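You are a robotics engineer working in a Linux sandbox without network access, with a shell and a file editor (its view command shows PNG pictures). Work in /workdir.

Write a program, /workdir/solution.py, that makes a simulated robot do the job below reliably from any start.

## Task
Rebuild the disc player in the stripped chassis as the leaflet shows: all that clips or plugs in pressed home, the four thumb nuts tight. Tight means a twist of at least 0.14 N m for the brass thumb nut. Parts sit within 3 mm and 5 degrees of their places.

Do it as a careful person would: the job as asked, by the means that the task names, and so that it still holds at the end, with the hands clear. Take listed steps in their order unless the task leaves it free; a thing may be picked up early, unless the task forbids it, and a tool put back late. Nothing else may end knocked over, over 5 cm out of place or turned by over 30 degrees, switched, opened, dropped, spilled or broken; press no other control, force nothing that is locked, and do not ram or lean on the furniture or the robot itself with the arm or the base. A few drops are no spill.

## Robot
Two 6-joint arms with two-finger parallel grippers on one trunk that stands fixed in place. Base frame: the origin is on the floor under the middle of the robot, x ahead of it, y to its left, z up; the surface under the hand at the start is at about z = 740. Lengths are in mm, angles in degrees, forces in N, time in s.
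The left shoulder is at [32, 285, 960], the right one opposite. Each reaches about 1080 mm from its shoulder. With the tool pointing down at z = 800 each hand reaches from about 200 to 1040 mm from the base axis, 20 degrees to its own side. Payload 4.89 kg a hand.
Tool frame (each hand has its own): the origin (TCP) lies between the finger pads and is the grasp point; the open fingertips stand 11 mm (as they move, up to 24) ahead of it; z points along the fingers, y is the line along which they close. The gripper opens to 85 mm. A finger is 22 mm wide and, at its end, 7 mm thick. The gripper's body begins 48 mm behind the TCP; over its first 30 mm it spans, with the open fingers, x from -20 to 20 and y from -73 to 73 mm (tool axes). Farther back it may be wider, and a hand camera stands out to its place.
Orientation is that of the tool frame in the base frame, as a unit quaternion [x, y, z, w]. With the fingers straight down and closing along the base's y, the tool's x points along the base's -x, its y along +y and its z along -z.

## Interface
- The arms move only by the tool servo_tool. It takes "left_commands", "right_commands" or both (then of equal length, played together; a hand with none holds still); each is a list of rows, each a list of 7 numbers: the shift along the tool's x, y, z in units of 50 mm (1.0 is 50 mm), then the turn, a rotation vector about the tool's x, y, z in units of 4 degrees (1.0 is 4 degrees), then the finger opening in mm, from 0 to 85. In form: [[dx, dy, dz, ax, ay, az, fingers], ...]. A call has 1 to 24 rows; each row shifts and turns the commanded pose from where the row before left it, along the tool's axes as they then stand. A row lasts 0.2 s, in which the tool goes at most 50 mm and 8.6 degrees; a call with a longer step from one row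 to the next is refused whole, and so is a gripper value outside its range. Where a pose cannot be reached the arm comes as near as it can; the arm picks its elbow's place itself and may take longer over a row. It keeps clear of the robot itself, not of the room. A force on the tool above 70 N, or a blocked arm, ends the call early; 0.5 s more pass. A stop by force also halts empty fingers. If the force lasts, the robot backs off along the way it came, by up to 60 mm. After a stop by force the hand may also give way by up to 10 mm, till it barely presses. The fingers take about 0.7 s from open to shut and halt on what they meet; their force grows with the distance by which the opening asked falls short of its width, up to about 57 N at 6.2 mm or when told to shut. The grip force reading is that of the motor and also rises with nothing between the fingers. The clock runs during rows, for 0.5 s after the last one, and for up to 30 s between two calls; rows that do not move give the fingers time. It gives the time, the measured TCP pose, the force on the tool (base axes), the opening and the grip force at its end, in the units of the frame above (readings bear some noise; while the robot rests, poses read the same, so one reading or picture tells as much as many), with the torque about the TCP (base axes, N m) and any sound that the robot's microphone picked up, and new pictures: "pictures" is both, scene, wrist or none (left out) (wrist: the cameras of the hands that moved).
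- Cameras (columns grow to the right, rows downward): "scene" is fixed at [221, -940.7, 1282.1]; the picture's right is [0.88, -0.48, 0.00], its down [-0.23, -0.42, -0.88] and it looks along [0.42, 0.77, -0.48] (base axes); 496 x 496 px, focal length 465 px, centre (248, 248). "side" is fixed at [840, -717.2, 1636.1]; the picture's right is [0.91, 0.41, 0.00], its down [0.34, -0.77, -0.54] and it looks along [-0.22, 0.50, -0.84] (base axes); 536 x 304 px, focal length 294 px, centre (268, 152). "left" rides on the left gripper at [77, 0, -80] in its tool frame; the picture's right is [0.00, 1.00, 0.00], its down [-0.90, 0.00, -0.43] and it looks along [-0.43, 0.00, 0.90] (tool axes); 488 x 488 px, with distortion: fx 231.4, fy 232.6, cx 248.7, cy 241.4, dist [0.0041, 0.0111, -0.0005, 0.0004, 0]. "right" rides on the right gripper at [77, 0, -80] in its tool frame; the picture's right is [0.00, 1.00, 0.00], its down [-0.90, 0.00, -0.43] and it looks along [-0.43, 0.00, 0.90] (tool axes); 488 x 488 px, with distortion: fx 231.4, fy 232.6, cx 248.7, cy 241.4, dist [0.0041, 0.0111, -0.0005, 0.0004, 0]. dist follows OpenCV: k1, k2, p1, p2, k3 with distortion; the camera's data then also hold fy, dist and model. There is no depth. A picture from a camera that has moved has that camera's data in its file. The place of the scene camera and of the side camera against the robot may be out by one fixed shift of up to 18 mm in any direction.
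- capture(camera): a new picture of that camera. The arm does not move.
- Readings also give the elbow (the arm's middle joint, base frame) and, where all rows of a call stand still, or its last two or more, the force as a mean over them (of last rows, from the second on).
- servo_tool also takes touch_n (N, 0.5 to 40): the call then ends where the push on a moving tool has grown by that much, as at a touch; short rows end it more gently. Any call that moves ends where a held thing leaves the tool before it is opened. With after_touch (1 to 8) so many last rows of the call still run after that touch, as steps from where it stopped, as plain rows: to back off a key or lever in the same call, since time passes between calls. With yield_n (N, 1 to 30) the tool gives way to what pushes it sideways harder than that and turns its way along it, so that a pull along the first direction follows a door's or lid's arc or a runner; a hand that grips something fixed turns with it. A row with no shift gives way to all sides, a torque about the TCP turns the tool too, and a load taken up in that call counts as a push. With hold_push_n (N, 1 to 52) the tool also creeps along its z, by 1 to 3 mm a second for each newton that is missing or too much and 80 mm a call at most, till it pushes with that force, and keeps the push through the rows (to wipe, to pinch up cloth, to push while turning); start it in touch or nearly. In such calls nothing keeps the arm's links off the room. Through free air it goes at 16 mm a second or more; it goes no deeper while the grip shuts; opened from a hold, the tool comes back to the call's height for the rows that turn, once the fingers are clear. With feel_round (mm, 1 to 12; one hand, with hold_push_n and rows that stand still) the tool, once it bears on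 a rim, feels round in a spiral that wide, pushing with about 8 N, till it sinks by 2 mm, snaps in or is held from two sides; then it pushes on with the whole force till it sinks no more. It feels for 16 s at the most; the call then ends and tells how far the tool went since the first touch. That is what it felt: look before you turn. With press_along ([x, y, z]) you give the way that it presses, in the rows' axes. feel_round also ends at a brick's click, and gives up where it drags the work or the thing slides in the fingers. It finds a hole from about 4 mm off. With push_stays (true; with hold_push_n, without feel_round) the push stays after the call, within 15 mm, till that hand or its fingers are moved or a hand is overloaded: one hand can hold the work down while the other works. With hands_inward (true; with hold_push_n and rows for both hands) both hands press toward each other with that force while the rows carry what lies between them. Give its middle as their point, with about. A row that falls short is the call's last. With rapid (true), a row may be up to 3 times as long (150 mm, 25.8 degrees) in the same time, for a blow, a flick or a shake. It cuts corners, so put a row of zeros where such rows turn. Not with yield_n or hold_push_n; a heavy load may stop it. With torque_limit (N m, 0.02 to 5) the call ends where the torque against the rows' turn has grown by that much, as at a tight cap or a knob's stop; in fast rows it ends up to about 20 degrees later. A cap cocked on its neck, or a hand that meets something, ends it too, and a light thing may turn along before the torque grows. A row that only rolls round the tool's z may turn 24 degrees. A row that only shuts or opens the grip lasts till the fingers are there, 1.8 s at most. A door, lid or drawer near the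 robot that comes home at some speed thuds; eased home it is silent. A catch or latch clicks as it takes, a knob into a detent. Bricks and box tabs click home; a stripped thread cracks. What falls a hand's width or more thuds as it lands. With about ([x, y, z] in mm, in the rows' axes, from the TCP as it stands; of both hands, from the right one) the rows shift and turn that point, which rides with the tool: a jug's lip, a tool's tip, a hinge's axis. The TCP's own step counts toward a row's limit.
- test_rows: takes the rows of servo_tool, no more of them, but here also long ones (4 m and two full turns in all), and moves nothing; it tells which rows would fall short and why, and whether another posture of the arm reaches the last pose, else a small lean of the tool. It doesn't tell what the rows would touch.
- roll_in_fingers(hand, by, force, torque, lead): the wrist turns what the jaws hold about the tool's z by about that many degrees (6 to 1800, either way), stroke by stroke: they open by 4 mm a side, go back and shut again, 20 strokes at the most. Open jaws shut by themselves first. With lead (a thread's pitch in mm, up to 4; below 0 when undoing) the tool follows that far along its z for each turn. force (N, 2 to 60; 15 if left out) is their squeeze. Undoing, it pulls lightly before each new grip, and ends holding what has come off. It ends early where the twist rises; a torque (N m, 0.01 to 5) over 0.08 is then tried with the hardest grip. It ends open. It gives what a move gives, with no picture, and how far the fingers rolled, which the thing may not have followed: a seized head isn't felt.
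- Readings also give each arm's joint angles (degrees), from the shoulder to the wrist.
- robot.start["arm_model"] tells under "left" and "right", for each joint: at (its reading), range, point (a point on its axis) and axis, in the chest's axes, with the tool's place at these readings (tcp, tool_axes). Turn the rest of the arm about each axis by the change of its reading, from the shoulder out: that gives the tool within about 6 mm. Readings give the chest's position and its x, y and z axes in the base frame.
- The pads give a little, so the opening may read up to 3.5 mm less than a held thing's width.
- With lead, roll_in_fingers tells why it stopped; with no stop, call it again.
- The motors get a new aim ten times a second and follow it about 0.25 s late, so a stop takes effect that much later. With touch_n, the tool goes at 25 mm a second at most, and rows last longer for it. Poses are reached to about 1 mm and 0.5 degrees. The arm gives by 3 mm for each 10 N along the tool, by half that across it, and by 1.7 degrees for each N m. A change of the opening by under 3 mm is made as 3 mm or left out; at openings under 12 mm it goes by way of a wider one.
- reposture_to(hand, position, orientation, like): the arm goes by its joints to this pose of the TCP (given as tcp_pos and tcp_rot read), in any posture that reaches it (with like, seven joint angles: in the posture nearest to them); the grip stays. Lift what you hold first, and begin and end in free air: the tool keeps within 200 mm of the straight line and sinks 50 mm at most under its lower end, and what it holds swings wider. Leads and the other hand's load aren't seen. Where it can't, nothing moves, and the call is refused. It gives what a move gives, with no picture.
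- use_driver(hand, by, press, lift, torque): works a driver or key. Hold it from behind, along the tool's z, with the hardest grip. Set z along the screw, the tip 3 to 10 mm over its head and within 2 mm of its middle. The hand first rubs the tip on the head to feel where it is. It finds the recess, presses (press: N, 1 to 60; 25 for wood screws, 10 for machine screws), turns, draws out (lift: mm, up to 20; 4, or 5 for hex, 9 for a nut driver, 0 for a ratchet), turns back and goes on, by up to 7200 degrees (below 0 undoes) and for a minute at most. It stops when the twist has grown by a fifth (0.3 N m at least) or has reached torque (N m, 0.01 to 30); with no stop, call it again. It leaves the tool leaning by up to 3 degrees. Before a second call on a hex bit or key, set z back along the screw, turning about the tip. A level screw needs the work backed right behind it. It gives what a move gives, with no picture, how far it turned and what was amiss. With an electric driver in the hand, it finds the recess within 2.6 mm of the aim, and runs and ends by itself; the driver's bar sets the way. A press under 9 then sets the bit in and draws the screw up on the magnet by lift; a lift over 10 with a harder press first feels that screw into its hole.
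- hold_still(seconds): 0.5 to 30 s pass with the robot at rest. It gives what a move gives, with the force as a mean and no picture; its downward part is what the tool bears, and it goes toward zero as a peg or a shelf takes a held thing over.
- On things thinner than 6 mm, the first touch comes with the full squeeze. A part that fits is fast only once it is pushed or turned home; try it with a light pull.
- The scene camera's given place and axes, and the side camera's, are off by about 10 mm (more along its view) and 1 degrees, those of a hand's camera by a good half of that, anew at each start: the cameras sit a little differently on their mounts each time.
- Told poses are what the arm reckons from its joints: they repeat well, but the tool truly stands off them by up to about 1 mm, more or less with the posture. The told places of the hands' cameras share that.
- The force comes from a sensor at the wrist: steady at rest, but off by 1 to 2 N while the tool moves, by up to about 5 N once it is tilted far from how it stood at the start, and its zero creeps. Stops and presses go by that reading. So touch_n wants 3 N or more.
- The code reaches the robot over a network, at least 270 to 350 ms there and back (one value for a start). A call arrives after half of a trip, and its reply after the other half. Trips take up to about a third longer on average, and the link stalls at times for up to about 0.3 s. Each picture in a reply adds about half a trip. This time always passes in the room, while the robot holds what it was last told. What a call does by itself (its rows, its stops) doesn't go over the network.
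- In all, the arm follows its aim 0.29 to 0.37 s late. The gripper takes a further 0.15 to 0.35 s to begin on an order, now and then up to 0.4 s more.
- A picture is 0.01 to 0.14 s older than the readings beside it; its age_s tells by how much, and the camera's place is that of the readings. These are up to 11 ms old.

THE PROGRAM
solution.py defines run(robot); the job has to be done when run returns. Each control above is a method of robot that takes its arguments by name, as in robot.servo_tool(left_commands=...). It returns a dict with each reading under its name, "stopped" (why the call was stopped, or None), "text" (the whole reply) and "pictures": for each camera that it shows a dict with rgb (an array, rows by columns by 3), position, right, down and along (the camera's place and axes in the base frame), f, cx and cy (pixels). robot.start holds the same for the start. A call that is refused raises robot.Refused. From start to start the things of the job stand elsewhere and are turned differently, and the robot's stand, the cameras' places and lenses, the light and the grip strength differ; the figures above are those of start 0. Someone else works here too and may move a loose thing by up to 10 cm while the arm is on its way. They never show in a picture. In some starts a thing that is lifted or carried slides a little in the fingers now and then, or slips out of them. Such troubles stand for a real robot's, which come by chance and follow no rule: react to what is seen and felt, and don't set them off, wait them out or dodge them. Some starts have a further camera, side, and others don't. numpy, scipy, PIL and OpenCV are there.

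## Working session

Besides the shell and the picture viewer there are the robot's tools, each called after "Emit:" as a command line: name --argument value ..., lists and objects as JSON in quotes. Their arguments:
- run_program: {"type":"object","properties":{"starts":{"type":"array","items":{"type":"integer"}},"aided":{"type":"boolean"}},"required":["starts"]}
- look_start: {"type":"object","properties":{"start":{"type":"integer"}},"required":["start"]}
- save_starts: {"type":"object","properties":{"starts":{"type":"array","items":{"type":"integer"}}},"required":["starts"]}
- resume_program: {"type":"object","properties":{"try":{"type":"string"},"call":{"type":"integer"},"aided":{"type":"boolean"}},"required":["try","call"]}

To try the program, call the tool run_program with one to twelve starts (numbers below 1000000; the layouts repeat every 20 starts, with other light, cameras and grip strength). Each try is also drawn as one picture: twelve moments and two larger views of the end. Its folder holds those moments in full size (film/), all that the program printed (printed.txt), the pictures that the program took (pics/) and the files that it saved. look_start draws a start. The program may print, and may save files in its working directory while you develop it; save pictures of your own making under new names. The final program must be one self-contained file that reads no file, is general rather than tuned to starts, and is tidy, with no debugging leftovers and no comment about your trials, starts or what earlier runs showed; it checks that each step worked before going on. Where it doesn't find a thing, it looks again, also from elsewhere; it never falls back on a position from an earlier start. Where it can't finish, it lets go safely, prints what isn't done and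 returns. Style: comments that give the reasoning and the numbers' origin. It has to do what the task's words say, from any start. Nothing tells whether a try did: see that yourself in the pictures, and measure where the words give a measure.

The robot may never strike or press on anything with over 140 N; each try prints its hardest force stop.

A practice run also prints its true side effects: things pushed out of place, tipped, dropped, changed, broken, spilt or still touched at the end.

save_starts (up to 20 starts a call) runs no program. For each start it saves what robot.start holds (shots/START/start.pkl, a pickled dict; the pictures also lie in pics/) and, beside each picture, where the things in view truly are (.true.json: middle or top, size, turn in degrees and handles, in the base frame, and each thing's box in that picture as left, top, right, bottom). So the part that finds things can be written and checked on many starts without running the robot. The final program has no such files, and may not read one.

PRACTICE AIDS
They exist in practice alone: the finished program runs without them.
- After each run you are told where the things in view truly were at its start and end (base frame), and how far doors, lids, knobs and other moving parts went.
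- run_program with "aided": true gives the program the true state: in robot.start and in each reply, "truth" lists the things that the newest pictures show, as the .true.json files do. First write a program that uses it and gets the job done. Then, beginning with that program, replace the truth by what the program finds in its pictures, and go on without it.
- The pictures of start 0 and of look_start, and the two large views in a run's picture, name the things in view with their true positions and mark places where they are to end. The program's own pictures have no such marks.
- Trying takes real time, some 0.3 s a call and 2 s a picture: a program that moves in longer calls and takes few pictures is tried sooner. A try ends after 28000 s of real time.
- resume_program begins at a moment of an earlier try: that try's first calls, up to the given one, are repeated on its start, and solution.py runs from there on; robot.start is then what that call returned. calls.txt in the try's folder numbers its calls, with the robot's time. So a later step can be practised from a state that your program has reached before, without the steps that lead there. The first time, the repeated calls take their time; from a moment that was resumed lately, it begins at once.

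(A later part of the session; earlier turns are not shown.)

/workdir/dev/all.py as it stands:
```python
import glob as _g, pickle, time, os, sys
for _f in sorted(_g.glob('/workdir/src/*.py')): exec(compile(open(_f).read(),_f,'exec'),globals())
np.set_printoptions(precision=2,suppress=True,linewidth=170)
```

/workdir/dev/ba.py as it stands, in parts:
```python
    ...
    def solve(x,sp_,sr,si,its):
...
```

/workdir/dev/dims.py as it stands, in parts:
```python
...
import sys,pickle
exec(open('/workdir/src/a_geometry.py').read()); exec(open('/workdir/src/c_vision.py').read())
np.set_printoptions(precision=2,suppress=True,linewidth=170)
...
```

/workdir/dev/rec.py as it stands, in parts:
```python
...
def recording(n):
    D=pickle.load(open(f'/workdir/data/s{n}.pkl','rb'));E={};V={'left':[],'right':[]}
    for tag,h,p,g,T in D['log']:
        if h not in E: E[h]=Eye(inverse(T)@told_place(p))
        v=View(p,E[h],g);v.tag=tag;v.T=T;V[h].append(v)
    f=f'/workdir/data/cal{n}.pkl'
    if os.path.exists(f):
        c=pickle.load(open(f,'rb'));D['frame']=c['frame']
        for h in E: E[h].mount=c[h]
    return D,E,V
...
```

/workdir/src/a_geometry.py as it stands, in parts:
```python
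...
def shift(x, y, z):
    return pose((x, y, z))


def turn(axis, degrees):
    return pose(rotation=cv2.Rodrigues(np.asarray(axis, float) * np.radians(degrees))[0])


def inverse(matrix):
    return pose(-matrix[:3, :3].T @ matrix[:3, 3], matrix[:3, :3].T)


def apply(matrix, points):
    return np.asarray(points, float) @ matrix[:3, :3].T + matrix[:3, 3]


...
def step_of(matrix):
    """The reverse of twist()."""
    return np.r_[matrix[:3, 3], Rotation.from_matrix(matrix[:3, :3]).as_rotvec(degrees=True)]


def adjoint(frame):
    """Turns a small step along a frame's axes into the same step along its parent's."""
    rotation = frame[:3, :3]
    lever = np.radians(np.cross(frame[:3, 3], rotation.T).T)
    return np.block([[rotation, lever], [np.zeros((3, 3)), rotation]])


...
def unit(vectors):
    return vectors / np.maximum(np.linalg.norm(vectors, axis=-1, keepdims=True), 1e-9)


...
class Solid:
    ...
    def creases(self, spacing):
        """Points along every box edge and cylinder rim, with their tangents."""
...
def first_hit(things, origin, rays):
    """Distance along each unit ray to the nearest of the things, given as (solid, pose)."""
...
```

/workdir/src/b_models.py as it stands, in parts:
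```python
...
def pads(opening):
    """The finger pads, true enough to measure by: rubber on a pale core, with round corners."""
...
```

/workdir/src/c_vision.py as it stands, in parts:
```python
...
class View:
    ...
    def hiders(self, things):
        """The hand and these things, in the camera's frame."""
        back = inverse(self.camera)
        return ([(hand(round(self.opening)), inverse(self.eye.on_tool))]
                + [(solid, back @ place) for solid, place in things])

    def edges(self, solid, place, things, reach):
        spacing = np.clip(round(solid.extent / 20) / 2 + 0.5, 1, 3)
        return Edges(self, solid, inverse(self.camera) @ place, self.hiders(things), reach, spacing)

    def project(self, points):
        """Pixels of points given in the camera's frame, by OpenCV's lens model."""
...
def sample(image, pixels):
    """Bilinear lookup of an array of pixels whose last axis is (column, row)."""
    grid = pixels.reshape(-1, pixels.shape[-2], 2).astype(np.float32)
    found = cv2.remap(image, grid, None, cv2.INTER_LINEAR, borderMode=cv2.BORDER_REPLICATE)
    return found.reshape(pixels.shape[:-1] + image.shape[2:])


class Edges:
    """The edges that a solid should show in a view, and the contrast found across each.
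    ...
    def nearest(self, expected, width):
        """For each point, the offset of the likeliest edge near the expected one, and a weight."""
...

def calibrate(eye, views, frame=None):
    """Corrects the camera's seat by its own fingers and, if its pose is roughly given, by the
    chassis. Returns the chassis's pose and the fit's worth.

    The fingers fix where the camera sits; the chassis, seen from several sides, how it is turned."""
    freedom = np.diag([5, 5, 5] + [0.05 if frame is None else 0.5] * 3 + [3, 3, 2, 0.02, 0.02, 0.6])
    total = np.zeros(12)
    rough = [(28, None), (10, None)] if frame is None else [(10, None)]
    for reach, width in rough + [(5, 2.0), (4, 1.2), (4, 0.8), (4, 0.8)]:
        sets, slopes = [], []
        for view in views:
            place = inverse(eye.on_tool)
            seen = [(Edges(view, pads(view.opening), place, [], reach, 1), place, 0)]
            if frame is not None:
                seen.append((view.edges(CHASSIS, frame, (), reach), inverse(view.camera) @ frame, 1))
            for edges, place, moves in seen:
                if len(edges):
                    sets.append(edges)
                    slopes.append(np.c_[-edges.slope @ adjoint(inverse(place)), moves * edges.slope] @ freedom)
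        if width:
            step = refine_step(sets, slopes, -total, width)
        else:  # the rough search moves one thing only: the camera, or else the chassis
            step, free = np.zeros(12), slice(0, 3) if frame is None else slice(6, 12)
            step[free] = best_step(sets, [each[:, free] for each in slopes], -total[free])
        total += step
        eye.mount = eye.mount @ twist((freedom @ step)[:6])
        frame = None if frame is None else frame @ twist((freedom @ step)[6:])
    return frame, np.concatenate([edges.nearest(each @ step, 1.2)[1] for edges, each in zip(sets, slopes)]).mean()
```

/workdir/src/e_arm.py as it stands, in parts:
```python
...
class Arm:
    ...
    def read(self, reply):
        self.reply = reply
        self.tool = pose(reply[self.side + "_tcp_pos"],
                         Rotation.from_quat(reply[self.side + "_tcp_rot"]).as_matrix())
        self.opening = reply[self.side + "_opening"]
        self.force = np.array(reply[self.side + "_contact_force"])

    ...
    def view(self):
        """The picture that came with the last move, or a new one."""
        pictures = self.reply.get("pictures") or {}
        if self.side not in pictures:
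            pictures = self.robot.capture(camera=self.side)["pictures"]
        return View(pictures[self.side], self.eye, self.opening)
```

View /workdir/view/a.png

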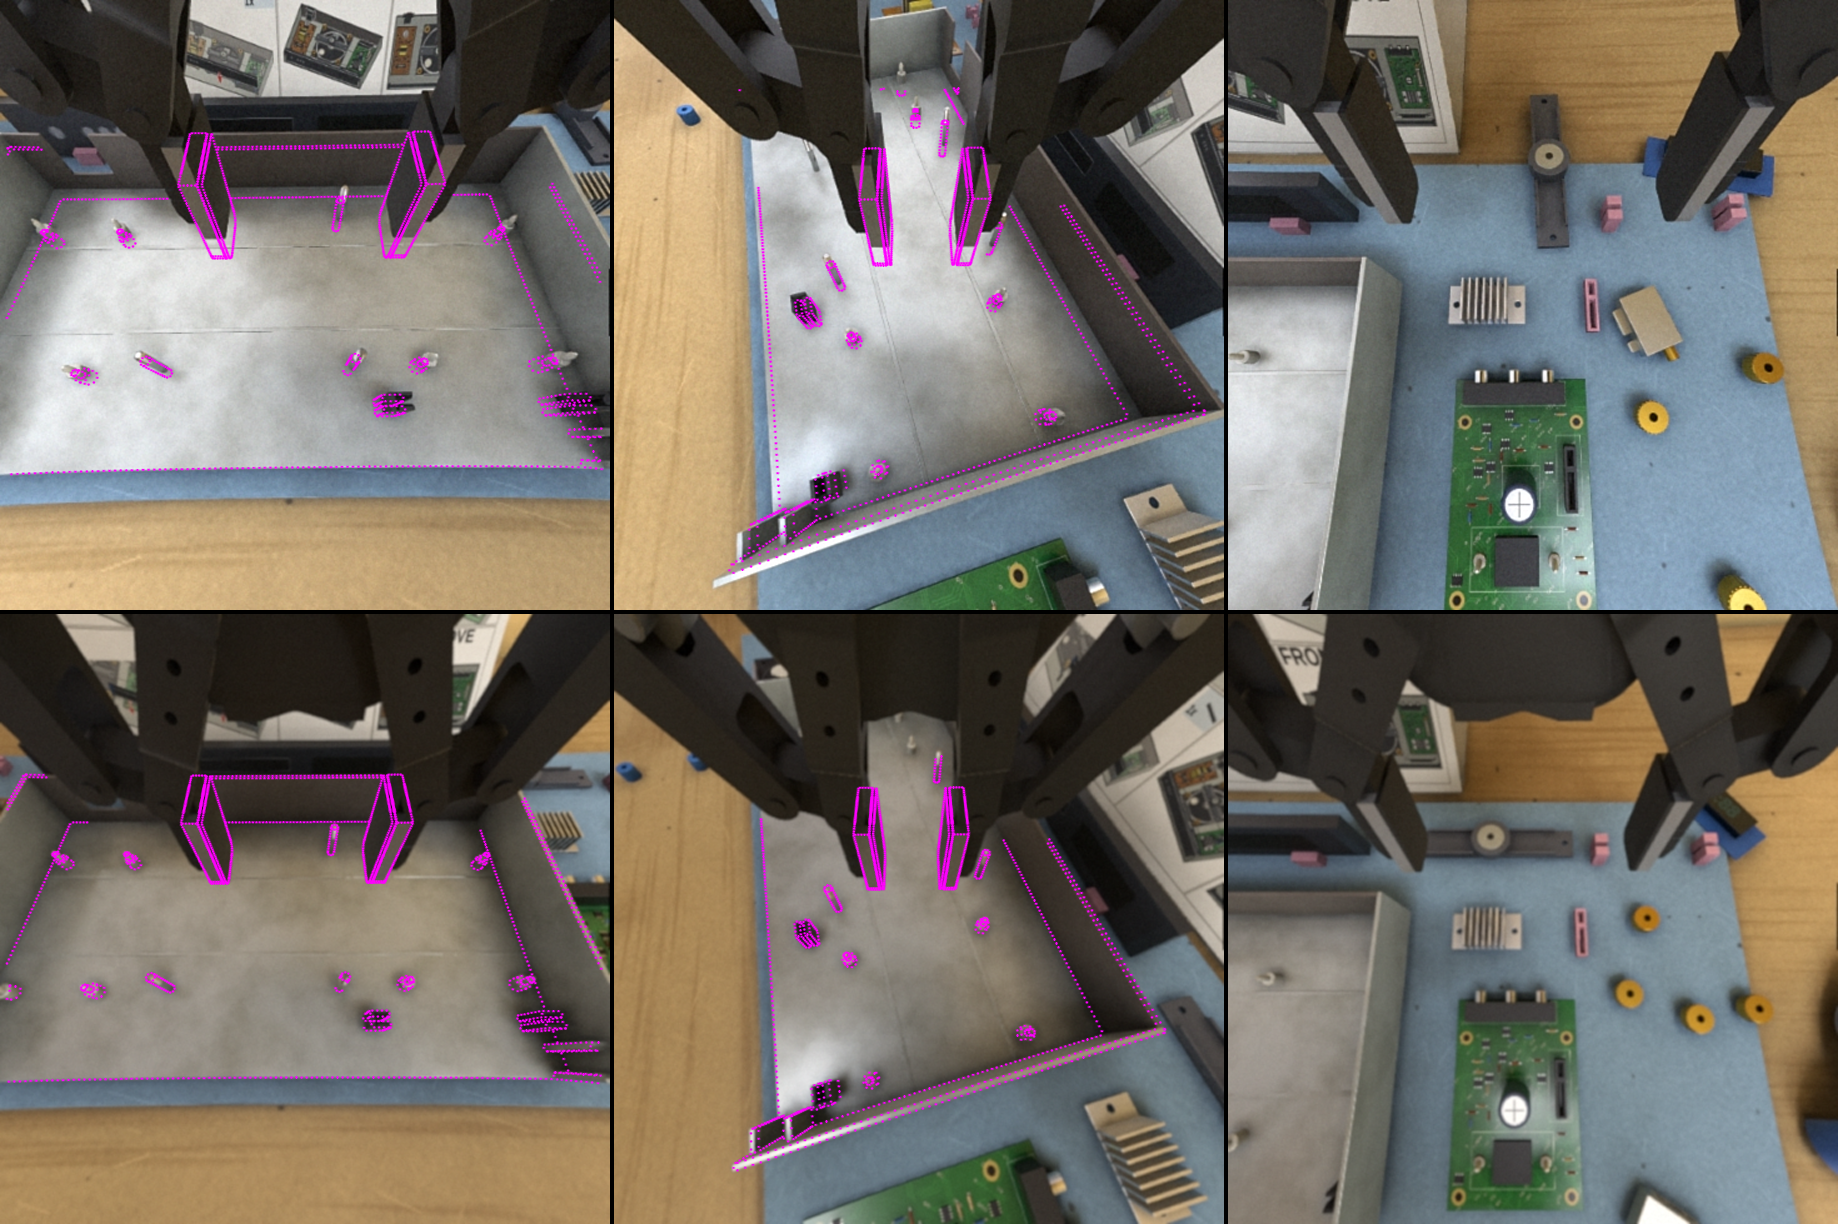

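```bash
cd /workdir && python - <<'E'
s=open('src/c_vision.py').read()
s=s.replace('''def calibrate(eye, views, frame=None):''','''def find_fingers(eye, views):
    """A first correction of the camera's seat, which may be out by 20 mm along its view."""
    tries = []
    for along in (0, -9, 9, -18, 18):
        eye.mount = shift(0, 0, along)
        tries.append((calibrate(eye, views)[1], eye.mount))
    eye.mount = max(tries, key=lambda each: each[0])[1]


def calibrate(eye, views, frame=None):''')
open('src/c_vision.py','w').write(s)
E
cat > dev/t_cal.py <<'E'
exec(open('/workdir/dev/rec.py').read())
R=[]
for n in range(20,40):
    D,E,V=recording(n);out={}
    for h in E:
        E[h].mount=np.eye(4);t=time.time()
        vs=[v for v in V[h] if v.tag in('over','cal')]
        find_fingers(E[h],vs[:3:2])
        T0=shift(*D['C'][:2],748);F,w=calibrate(E[h],vs,T0@shift(2,-3,0)@turn(Z,.7));out[h]=E[h].mount;out['frame']=F
        # lens check
        J=[];r=[];W=[]
        vs=V[h][1:]
        for v in vs:
            pl=inverse(E[h].on_tool)
            for e,pl,m in((Edges(v,pads(v.opening),pl,[],3,1),pl,0),(v.edges(CHASSIS,F,(),3),inverse(v.camera)@F,1)):
                if not len(e): continue
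                o,wt=e.nearest(np.zeros(len(e)),1.);q=(e.pixels-v.centre)/231.4;d=(q*e.normals).sum(1)
                J.append(np.c_[-e.slope@adjoint(inverse(pl)),m*e.slope[:,[0,1,2,5]],d,d*(q**2).sum(1),e.normals]);r.append(o);W.append(wt)
        J,r,W=np.vstack(J),np.concatenate(r),np.concatenate(W)
        x=np.linalg.solve((J.T*W)@J+1e-3*np.eye(14),(J.T*W)@r);R.append(np.r_[x[10:],np.sqrt((W*r*r).sum()/W.sum())])
        if w<.38 or n==27: print(n,h[0],'%.2f'%(w),step_of(E[h].mount),step_of(inverse(T0)@F)[[0,1,2,5]],'%.1f'%(time.time()-t))
    pickle.dump(out,open(f'/workdir/data/cal{n}.pkl','wb'))
print('df dk1(px at 45deg) dcx dcy rms',np.mean(R,0),np.std(R,0))
E
python dev/t_cal.py
```

```text
25 r 0.37 [-0.84  3.   -7.08 -0.02  0.27  0.29] [ 0.78 -0.21 -0.19 -0.07] 3.0
27 l 0.48 [-0.5   6.54 -7.16  0.25  0.79  0.34] [-0.1  -0.01 -0.48  0.02] 3.0
27 r 0.49 [ 3.08 -3.87 14.54  0.46  0.39  0.27] [ 0.98  1.   -0.1   0.17] 3.0
df dk1(px at 45deg) dcx dcy rms [ 0.13 -0.2  -0.22 -0.18  0.34] [0.24 0.16 0.13 0.17 0.02]
```

```bash
cd /workdir && cat > dev/t_col.py <<'E'
exec(open('/workdir/dev/rec.py').read())
import collections
K={'switch':SWITCH,'damper':DAMPER,'drive':DRIVE,'mains board':MAINS,'decoder':DECODER,'fuse':FUSE,'cooler':COOLER,'nut':NUT,'panel':PANEL,'bridge':BRIDGE,'display':DISPLAY,'tuner':TUNER}
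def cast(v,S,T,things,step):
    c=v.project(apply(inverse(v.camera)@T,S.creases(3)[0]));lo=np.maximum(c.min(0),8);hi=np.minimum(c.max(0),480)
    if (hi<=lo+2).any(): return np.zeros((0,3)),np.array([])
    u=np.stack(np.meshgrid(np.arange(lo[0],hi[0],step),np.arange(lo[1],hi[1],step)),-1).reshape(-1,2)
    r=unit(np.c_[(u-v.centre)/v.focal,np.ones(len(u))]);B=inverse(T)@v.camera
    d,p,f=S.cast(B[:3,3],r@B[:3,:3].T);ok=d<first_hit(v.hiders(things),np.zeros(3),r)
    return (sample(v.image,u[ok][None])[0] if ok.any() else np.zeros((0,3))),S.material[p[ok]]
C=collections.defaultdict(list)
for n in range(20,40):
    D,E,V=recording(n);items=[]
    for t in D['truth']:
        k=[k for k in K if k in t['name']]
        if not k: continue
        k=k[0];S=K[k];c=np.array(t['centre'])
        if k=='display' and 85<t['tilt']<95: T=shift(*c)@turn(Z,t['yaw']+90)@turn(Y,90)@shift(*-S.centre)
        elif k=='tuner' and t['tilt']==90: T=shift(*c)@turn(Z,t['yaw'])@turn(X,-90)@shift(*-S.centre)
        elif t['tilt']<2 or k=='fuse': T=shift(*c)@turn(Z,t['yaw']+90)@shift(*-S.centre)
        else: continue
        if k=='decoder': T=T@shift(-3,0,0)
        items.append((k,S,T))
    fix=[(CHASSIS,D['frame'])]
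    for h in V:
        for v in V[h]:
            if v.tag!='survey': continue
            col,m=cast(v,GROUND,D['frame'],fix+[(LEAFLET,D['frame']@LEAFLET_PLACE)]+[i[1:] for i in items],14)
            v.ref={k:np.median(col[m==k],0) for k in('mat','wood') if (m==k).sum()>15}
            v.g=(col,m)
        vs=[v for v in V[h] if v.tag=='survey']
        for v in vs:
            if 'mat' not in v.ref: continue
            ref=np.log(v.ref['mat']+4);C['ref'].append(ref[None]);col,m=v.g
            for k in('mat','wood'): C[k].append(np.log(col[m==k]+4)-ref)
            for k,S,T in items:
                col,m=cast(v,S,T,fix,3 if S.extent>30 else 1.5)
                for mm in set(m): C[k+':'+mm].append(np.log(col[m==mm]+4)-ref)
        if n<23: print(n,h,np.array([v.ref.get('mat',np.zeros(3))[1] for v in vs]).astype(int),np.array([v.ref.get('wood',np.zeros(3))[1] for v in vs]).astype(int))
M=np.array([[1/3,1/3,1/3],[1,0,-1],[-.5,1,-.5]])
C={k:np.vstack(v)@M.T for k,v in C.items()}
for k in sorted(C):
    if len(C[k])>300 and 'hole' not in k: print('%-20s'%k,*[np.percentile(C[k][:,i],[10,50,90]) for i in range(3)])
E
python dev/t_col.py
```

```text
20 left [ 92 124 123 113 108 121 122 120] [141 143 110  99  94 115 128 133]
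20 right [107 143 143 121 128 143 125 128] [146 147 147 119 133 103 134 159]
21 left [125 153 132 137 154 149 147 157] [145 159 123 110 117 135 144 148]
21 right [131 132 137 136 128 143 129 120] [156 162 136 135 130 112 151 145]
22 left [115 132 112  98 108 114 112 122] [153 155  91  82  92  94 131 140]
22 right [146 162 164 151 136 147 147 158] [163 178 145 142 134 106 159 175]
bridge:black         [-0.89 -0.53 -0.32] [0.09 0.22 0.31] [-0.06 -0.05 -0.02]
cooler:metal         [-0.49 -0.    0.4 ] [0.17 0.26 0.46] [-0.05 -0.03  0.  ]
damper:blue          [-0.92 -0.36 -0.04] [-0.65 -0.52 -0.05] [-0.04 -0.01  0.02]
decoder:black        [-1.59 -0.86 -0.59] [0.22 0.28 0.47] [-0.05 -0.02  0.26]
decoder:green        [-0.85 -0.53 -0.15] [0.15 0.24 0.49] [0.1  0.33 0.56]
decoder:metal        [-0.1   0.34  0.63] [0.15 0.25 0.55] [-0.06 -0.04  0.01]
decoder:navy         [-1.7  -1.12 -0.13] [-0.42  0.04  0.27] [-0.05  0.15  0.38]
decoder:pad          [-0.63 -0.19  0.05] [0.35 0.67 0.86] [0.08 0.18 0.34]
decoder:white        [-0.77 -0.23  0.07] [0.29 0.41 0.54] [0.02 0.07 0.37]
display:blue         [-0.88 -0.5  -0.23] [-0.64 -0.45 -0.03] [-0.09 -0.06 -0.03]
display:glass        [-1.52 -1.13 -0.71] [-0.27  0.34  0.72] [-0.05  0.06  0.13]
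drive:black          [-0.88 -0.54 -0.18] [0.2  0.26 0.35] [-0.06 -0.05 -0.03]
drive:brass          [-0.52 -0.11  0.55] [0.44 1.41 1.79] [0.06 0.3  0.41]
drive:metal          [-0.78  0.06  0.4 ] [0.17 0.25 0.37] [-0.05 -0.04 -0.02]
drive:white          [0.09 0.48 0.62] [0.29 0.34 0.38] [-0.02 -0.01 -0.  ]
fuse:metal           [-0.54 -0.21  0.26] [0.13 0.37 0.82] [-0.03 -0.01  0.05]
fuse:white           [-0.32  0.19  0.42] [0.29 0.39 0.54] [-0.02 -0.01  0.01]
mains board:black    [-1.45 -0.77 -0.2 ] [0.27 0.57 1.13] [-0.05 -0.02  0.17]
mains board:brown    [-0.8  -0.34  0.08] [0.48 0.95 1.52] [-0.06  0.    0.17]
mains board:metal    [-0.84 -0.06  0.59] [0.25 0.56 1.21] [-0.04 -0.    0.09]
mains board:pad      [-0.36 -0.05  0.44] [0.4  0.85 1.13] [-0.01  0.08  0.16]
mains board:yellow   [-0.95 -0.06  0.2 ] [0.89 1.17 1.49] [0.17 0.29 0.39]
mat                  [-0.38 -0.    0.14] [-0.04 -0.    0.09] [-0.01  0.    0.01]
nut:brass            [-0.83 -0.38  0.26] [0.55 1.35 2.01] [0.08 0.3  0.47]
panel:black          [-1.39 -0.91 -0.43] [-0.02  0.14  0.32] [-0.07 -0.04 -0.01]
ref                  [4.71 4.86 5.  ] [-0.28 -0.21 -0.12] [0.01 0.03 0.06]
switch:black         [-1.64 -1.18 -0.74] [0.11 0.34 0.62] [-0.06 -0.03  0.01]
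switch:red           [-1.24 -0.85 -0.46] [0.53 1.07 1.4 ] [-0.53 -0.36 -0.12]
tuner:brass          [-0.77 -0.33 -0.04] [-0.06  0.07  1.4 ] [-0.02  0.    0.26]
tuner:metal          [-0.45  0.05  0.56] [0.12 0.35 0.76] [-0.03 -0.01  0.07]
wood                 [-0.39  0.04  0.28] [0.66 0.81 0.97] [0.03 0.06 0.09]
```

```bash
cd /workdir && ls -la . src dev data | head -120
```

```text
.:
total 56
drwxr-xr-x 10 agent agent 4096 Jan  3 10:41 .
drwxr-xr-x 22 root  root  4096 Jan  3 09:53 ..
drwxr-xr-x  2 agent agent 4096 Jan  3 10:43 data
drwxr-xr-x  3 agent agent 4096 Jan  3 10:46 dev
drwxr-xr-x  2 agent agent 4096 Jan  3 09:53 pics
drwxr-xr-x 26 agent agent 4096 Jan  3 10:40 runs
drwxr-xr-x 22 agent agent 4096 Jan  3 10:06 shots
-rw-r--r--  1 agent agent   46 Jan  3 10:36 solution.py
drwxr-xr-x  2 agent agent 4096 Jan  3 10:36 src
drwxr-xr-x  3 agent agent 4096 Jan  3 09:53 start0
-rw-r--r--  1 agent agent  768 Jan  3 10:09 t_tri.py
-rw-r--r--  1 agent agent  563 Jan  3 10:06 t_truth.py
drwxr-xr-x  2 agent agent 4096 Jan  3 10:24 view

data:
total 387876
drwxr-xr-x  2 agent agent     4096 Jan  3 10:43 .
drwxr-xr-x 10 agent agent     4096 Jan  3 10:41 ..
-rw-r--r--  1 agent agent      625 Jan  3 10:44 cal20.pkl
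-rw-r--r--  1 agent agent      625 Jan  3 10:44 cal21.pkl
-rw-r--r--  1 agent agent      625 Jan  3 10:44 cal22.pkl
-rw-r--r--  1 agent agent      625 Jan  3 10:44 cal23.pkl
-rw-r--r--  1 agent agent      625 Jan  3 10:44 cal24.pkl
-rw-r--r--  1 agent agent      625 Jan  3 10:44 cal25.pkl
-rw-r--r--  1 agent agent      625 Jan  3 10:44 cal26.pkl
-rw-r--r--  1 agent agent      625 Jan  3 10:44 cal27.pkl
-rw-r--r--  1 agent agent      625 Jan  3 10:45 cal28.pkl
-rw-r--r--  1 agent agent      625 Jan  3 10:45 cal29.pkl
-rw-r--r--  1 agent agent      625 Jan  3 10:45 cal30.pkl
-rw-r--r--  1 agent agent      625 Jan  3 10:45 cal31.pkl
-rw-r--r--  1 agent agent      625 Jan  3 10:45 cal32.pkl
-rw-r--r--  1 agent agent      625 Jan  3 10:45 cal33.pkl
-rw-r--r--  1 agent agent      625 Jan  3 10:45 cal34.pkl
-rw-r--r--  1 agent agent      625 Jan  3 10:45 cal35.pkl
-rw-r--r--  1 agent agent      625 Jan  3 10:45 cal36.pkl
-rw-r--r--  1 agent agent      625 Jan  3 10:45 cal37.pkl
-rw-r--r--  1 agent agent      625 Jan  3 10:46 cal38.pkl
-rw-r--r--  1 agent agent      625 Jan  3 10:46 cal39.pkl
-rw-r--r--  1 agent agent 20031113 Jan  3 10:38 s20.pkl
-rw-r--r--  1 agent agent 20030601 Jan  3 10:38 s21.pkl
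-rw-r--r--  1 agent agent 20030601 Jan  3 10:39 s22.pkl
-rw-r--r--  1 agent agent 20030768 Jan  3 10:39 s23.pkl
-rw-r--r--  1 agent agent 20030771 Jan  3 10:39 s24.pkl
-rw-r--r--  1 agent agent 20030939 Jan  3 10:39 s25.pkl
-rw-r--r--  1 agent agent 20030914 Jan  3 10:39 s26.pkl
-rw-r--r--  1 agent agent 20030929 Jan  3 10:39 s27.pkl
-rw-r--r--  1 agent agent 20030777 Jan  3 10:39 s28.pkl
-rw-r--r--  1 agent agent 18600941 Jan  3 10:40 s29.pkl
-rw-r--r--  1 agent agent 19316004 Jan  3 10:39 s30.pkl
-rw-r--r--  1 agent agent 20031233 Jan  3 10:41 s31.pkl
-rw-r--r--  1 agent agent 20030763 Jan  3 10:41 s32.pkl
-rw-r--r--  1 agent agent 18600748 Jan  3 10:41 s33.pkl
-rw-r--r--  1 agent agent 20030764 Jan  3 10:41 s34.pkl
-rw-r--r--  1 agent agent 20030600 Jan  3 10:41 s35.pkl
-rw-r--r--  1 agent agent 20030765 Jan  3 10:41 s36.pkl
-rw-r--r--  1 agent agent 20030768 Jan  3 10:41 s37.pkl
-rw-r--r--  1 agent agent 20030930 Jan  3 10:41 s38.pkl
-rw-r--r--  1 agent agent 20030603 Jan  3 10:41 s39.pkl

dev:
total 71308
drwxr-xr-x  3 agent agent     4096 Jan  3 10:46 .
drwxr-xr-x 10 agent agent     4096 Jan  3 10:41 ..
drwxr-xr-x  2 agent agent     4096 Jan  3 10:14 __pycache__
-rw-r--r--  1 agent agent      201 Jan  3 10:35 all.py
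-rw-r--r--  1 agent agent     4778 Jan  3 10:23 ba.py
-rw-r--r--  1 agent agent     3242 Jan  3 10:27 dims.py
-rw-r--r--  1 agent agent     3354 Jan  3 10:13 lib0.py
-rw-r--r--  1 agent agent     2839 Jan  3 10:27 m1.py
-rw-r--r--  1 agent agent     2389 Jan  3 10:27 m2.py
-rw-r--r--  1 agent agent     1929 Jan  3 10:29 m3.py
-rw-r--r--  1 agent agent      932 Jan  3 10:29 m4.py
-rw-r--r--  1 agent agent     1605 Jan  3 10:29 m5.py
-rw-r--r--  1 agent agent     1403 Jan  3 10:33 m6.py
-rw-r--r--  1 agent agent     1858 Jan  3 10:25 ortho.py
-rw-r--r--  1 agent agent     1827 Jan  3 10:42 rec.py
-rw-r--r--  1 agent agent     1265 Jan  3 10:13 sheet.py
-rw-r--r--  1 agent agent     1325 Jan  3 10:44 t_cal.py
-rw-r--r--  1 agent agent     2598 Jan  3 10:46 t_col.py
-rw-r--r--  1 agent agent      781 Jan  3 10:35 t_ik.py
-rw-r--r--  1 agent agent     1235 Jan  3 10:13 t_kin.py
-rw-r--r--  1 agent agent  5004497 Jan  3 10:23 v3.pkl
-rw-r--r--  1 agent agent 22162364 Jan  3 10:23 v4l.pkl
-rw-r--r--  1 agent agent 15013264 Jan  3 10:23 v4r.pkl
-rw-r--r--  1 agent agent 30741278 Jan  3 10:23 v5.pkl
-rw-r--r--  1 agent agent     1843 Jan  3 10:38 x_survey.py

src:
total 52
drwxr-xr-x  2 agent agent  4096 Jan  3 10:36 .
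drwxr-xr-x 10 agent agent  4096 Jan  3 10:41 ..
-rw-r--r--  1 agent agent 10066 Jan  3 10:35 a_geometry.py
-rw-r--r--  1 agent agent  7229 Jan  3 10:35 b_models.py
-rw-r--r--  1 agent agent 11303 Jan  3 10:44 c_vision.py
-rw-r--r--  1 agent agent  6165 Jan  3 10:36 e_arm.py
-rw-r--r--  1 agent agent  3564 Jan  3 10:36 f_workplace.py
```

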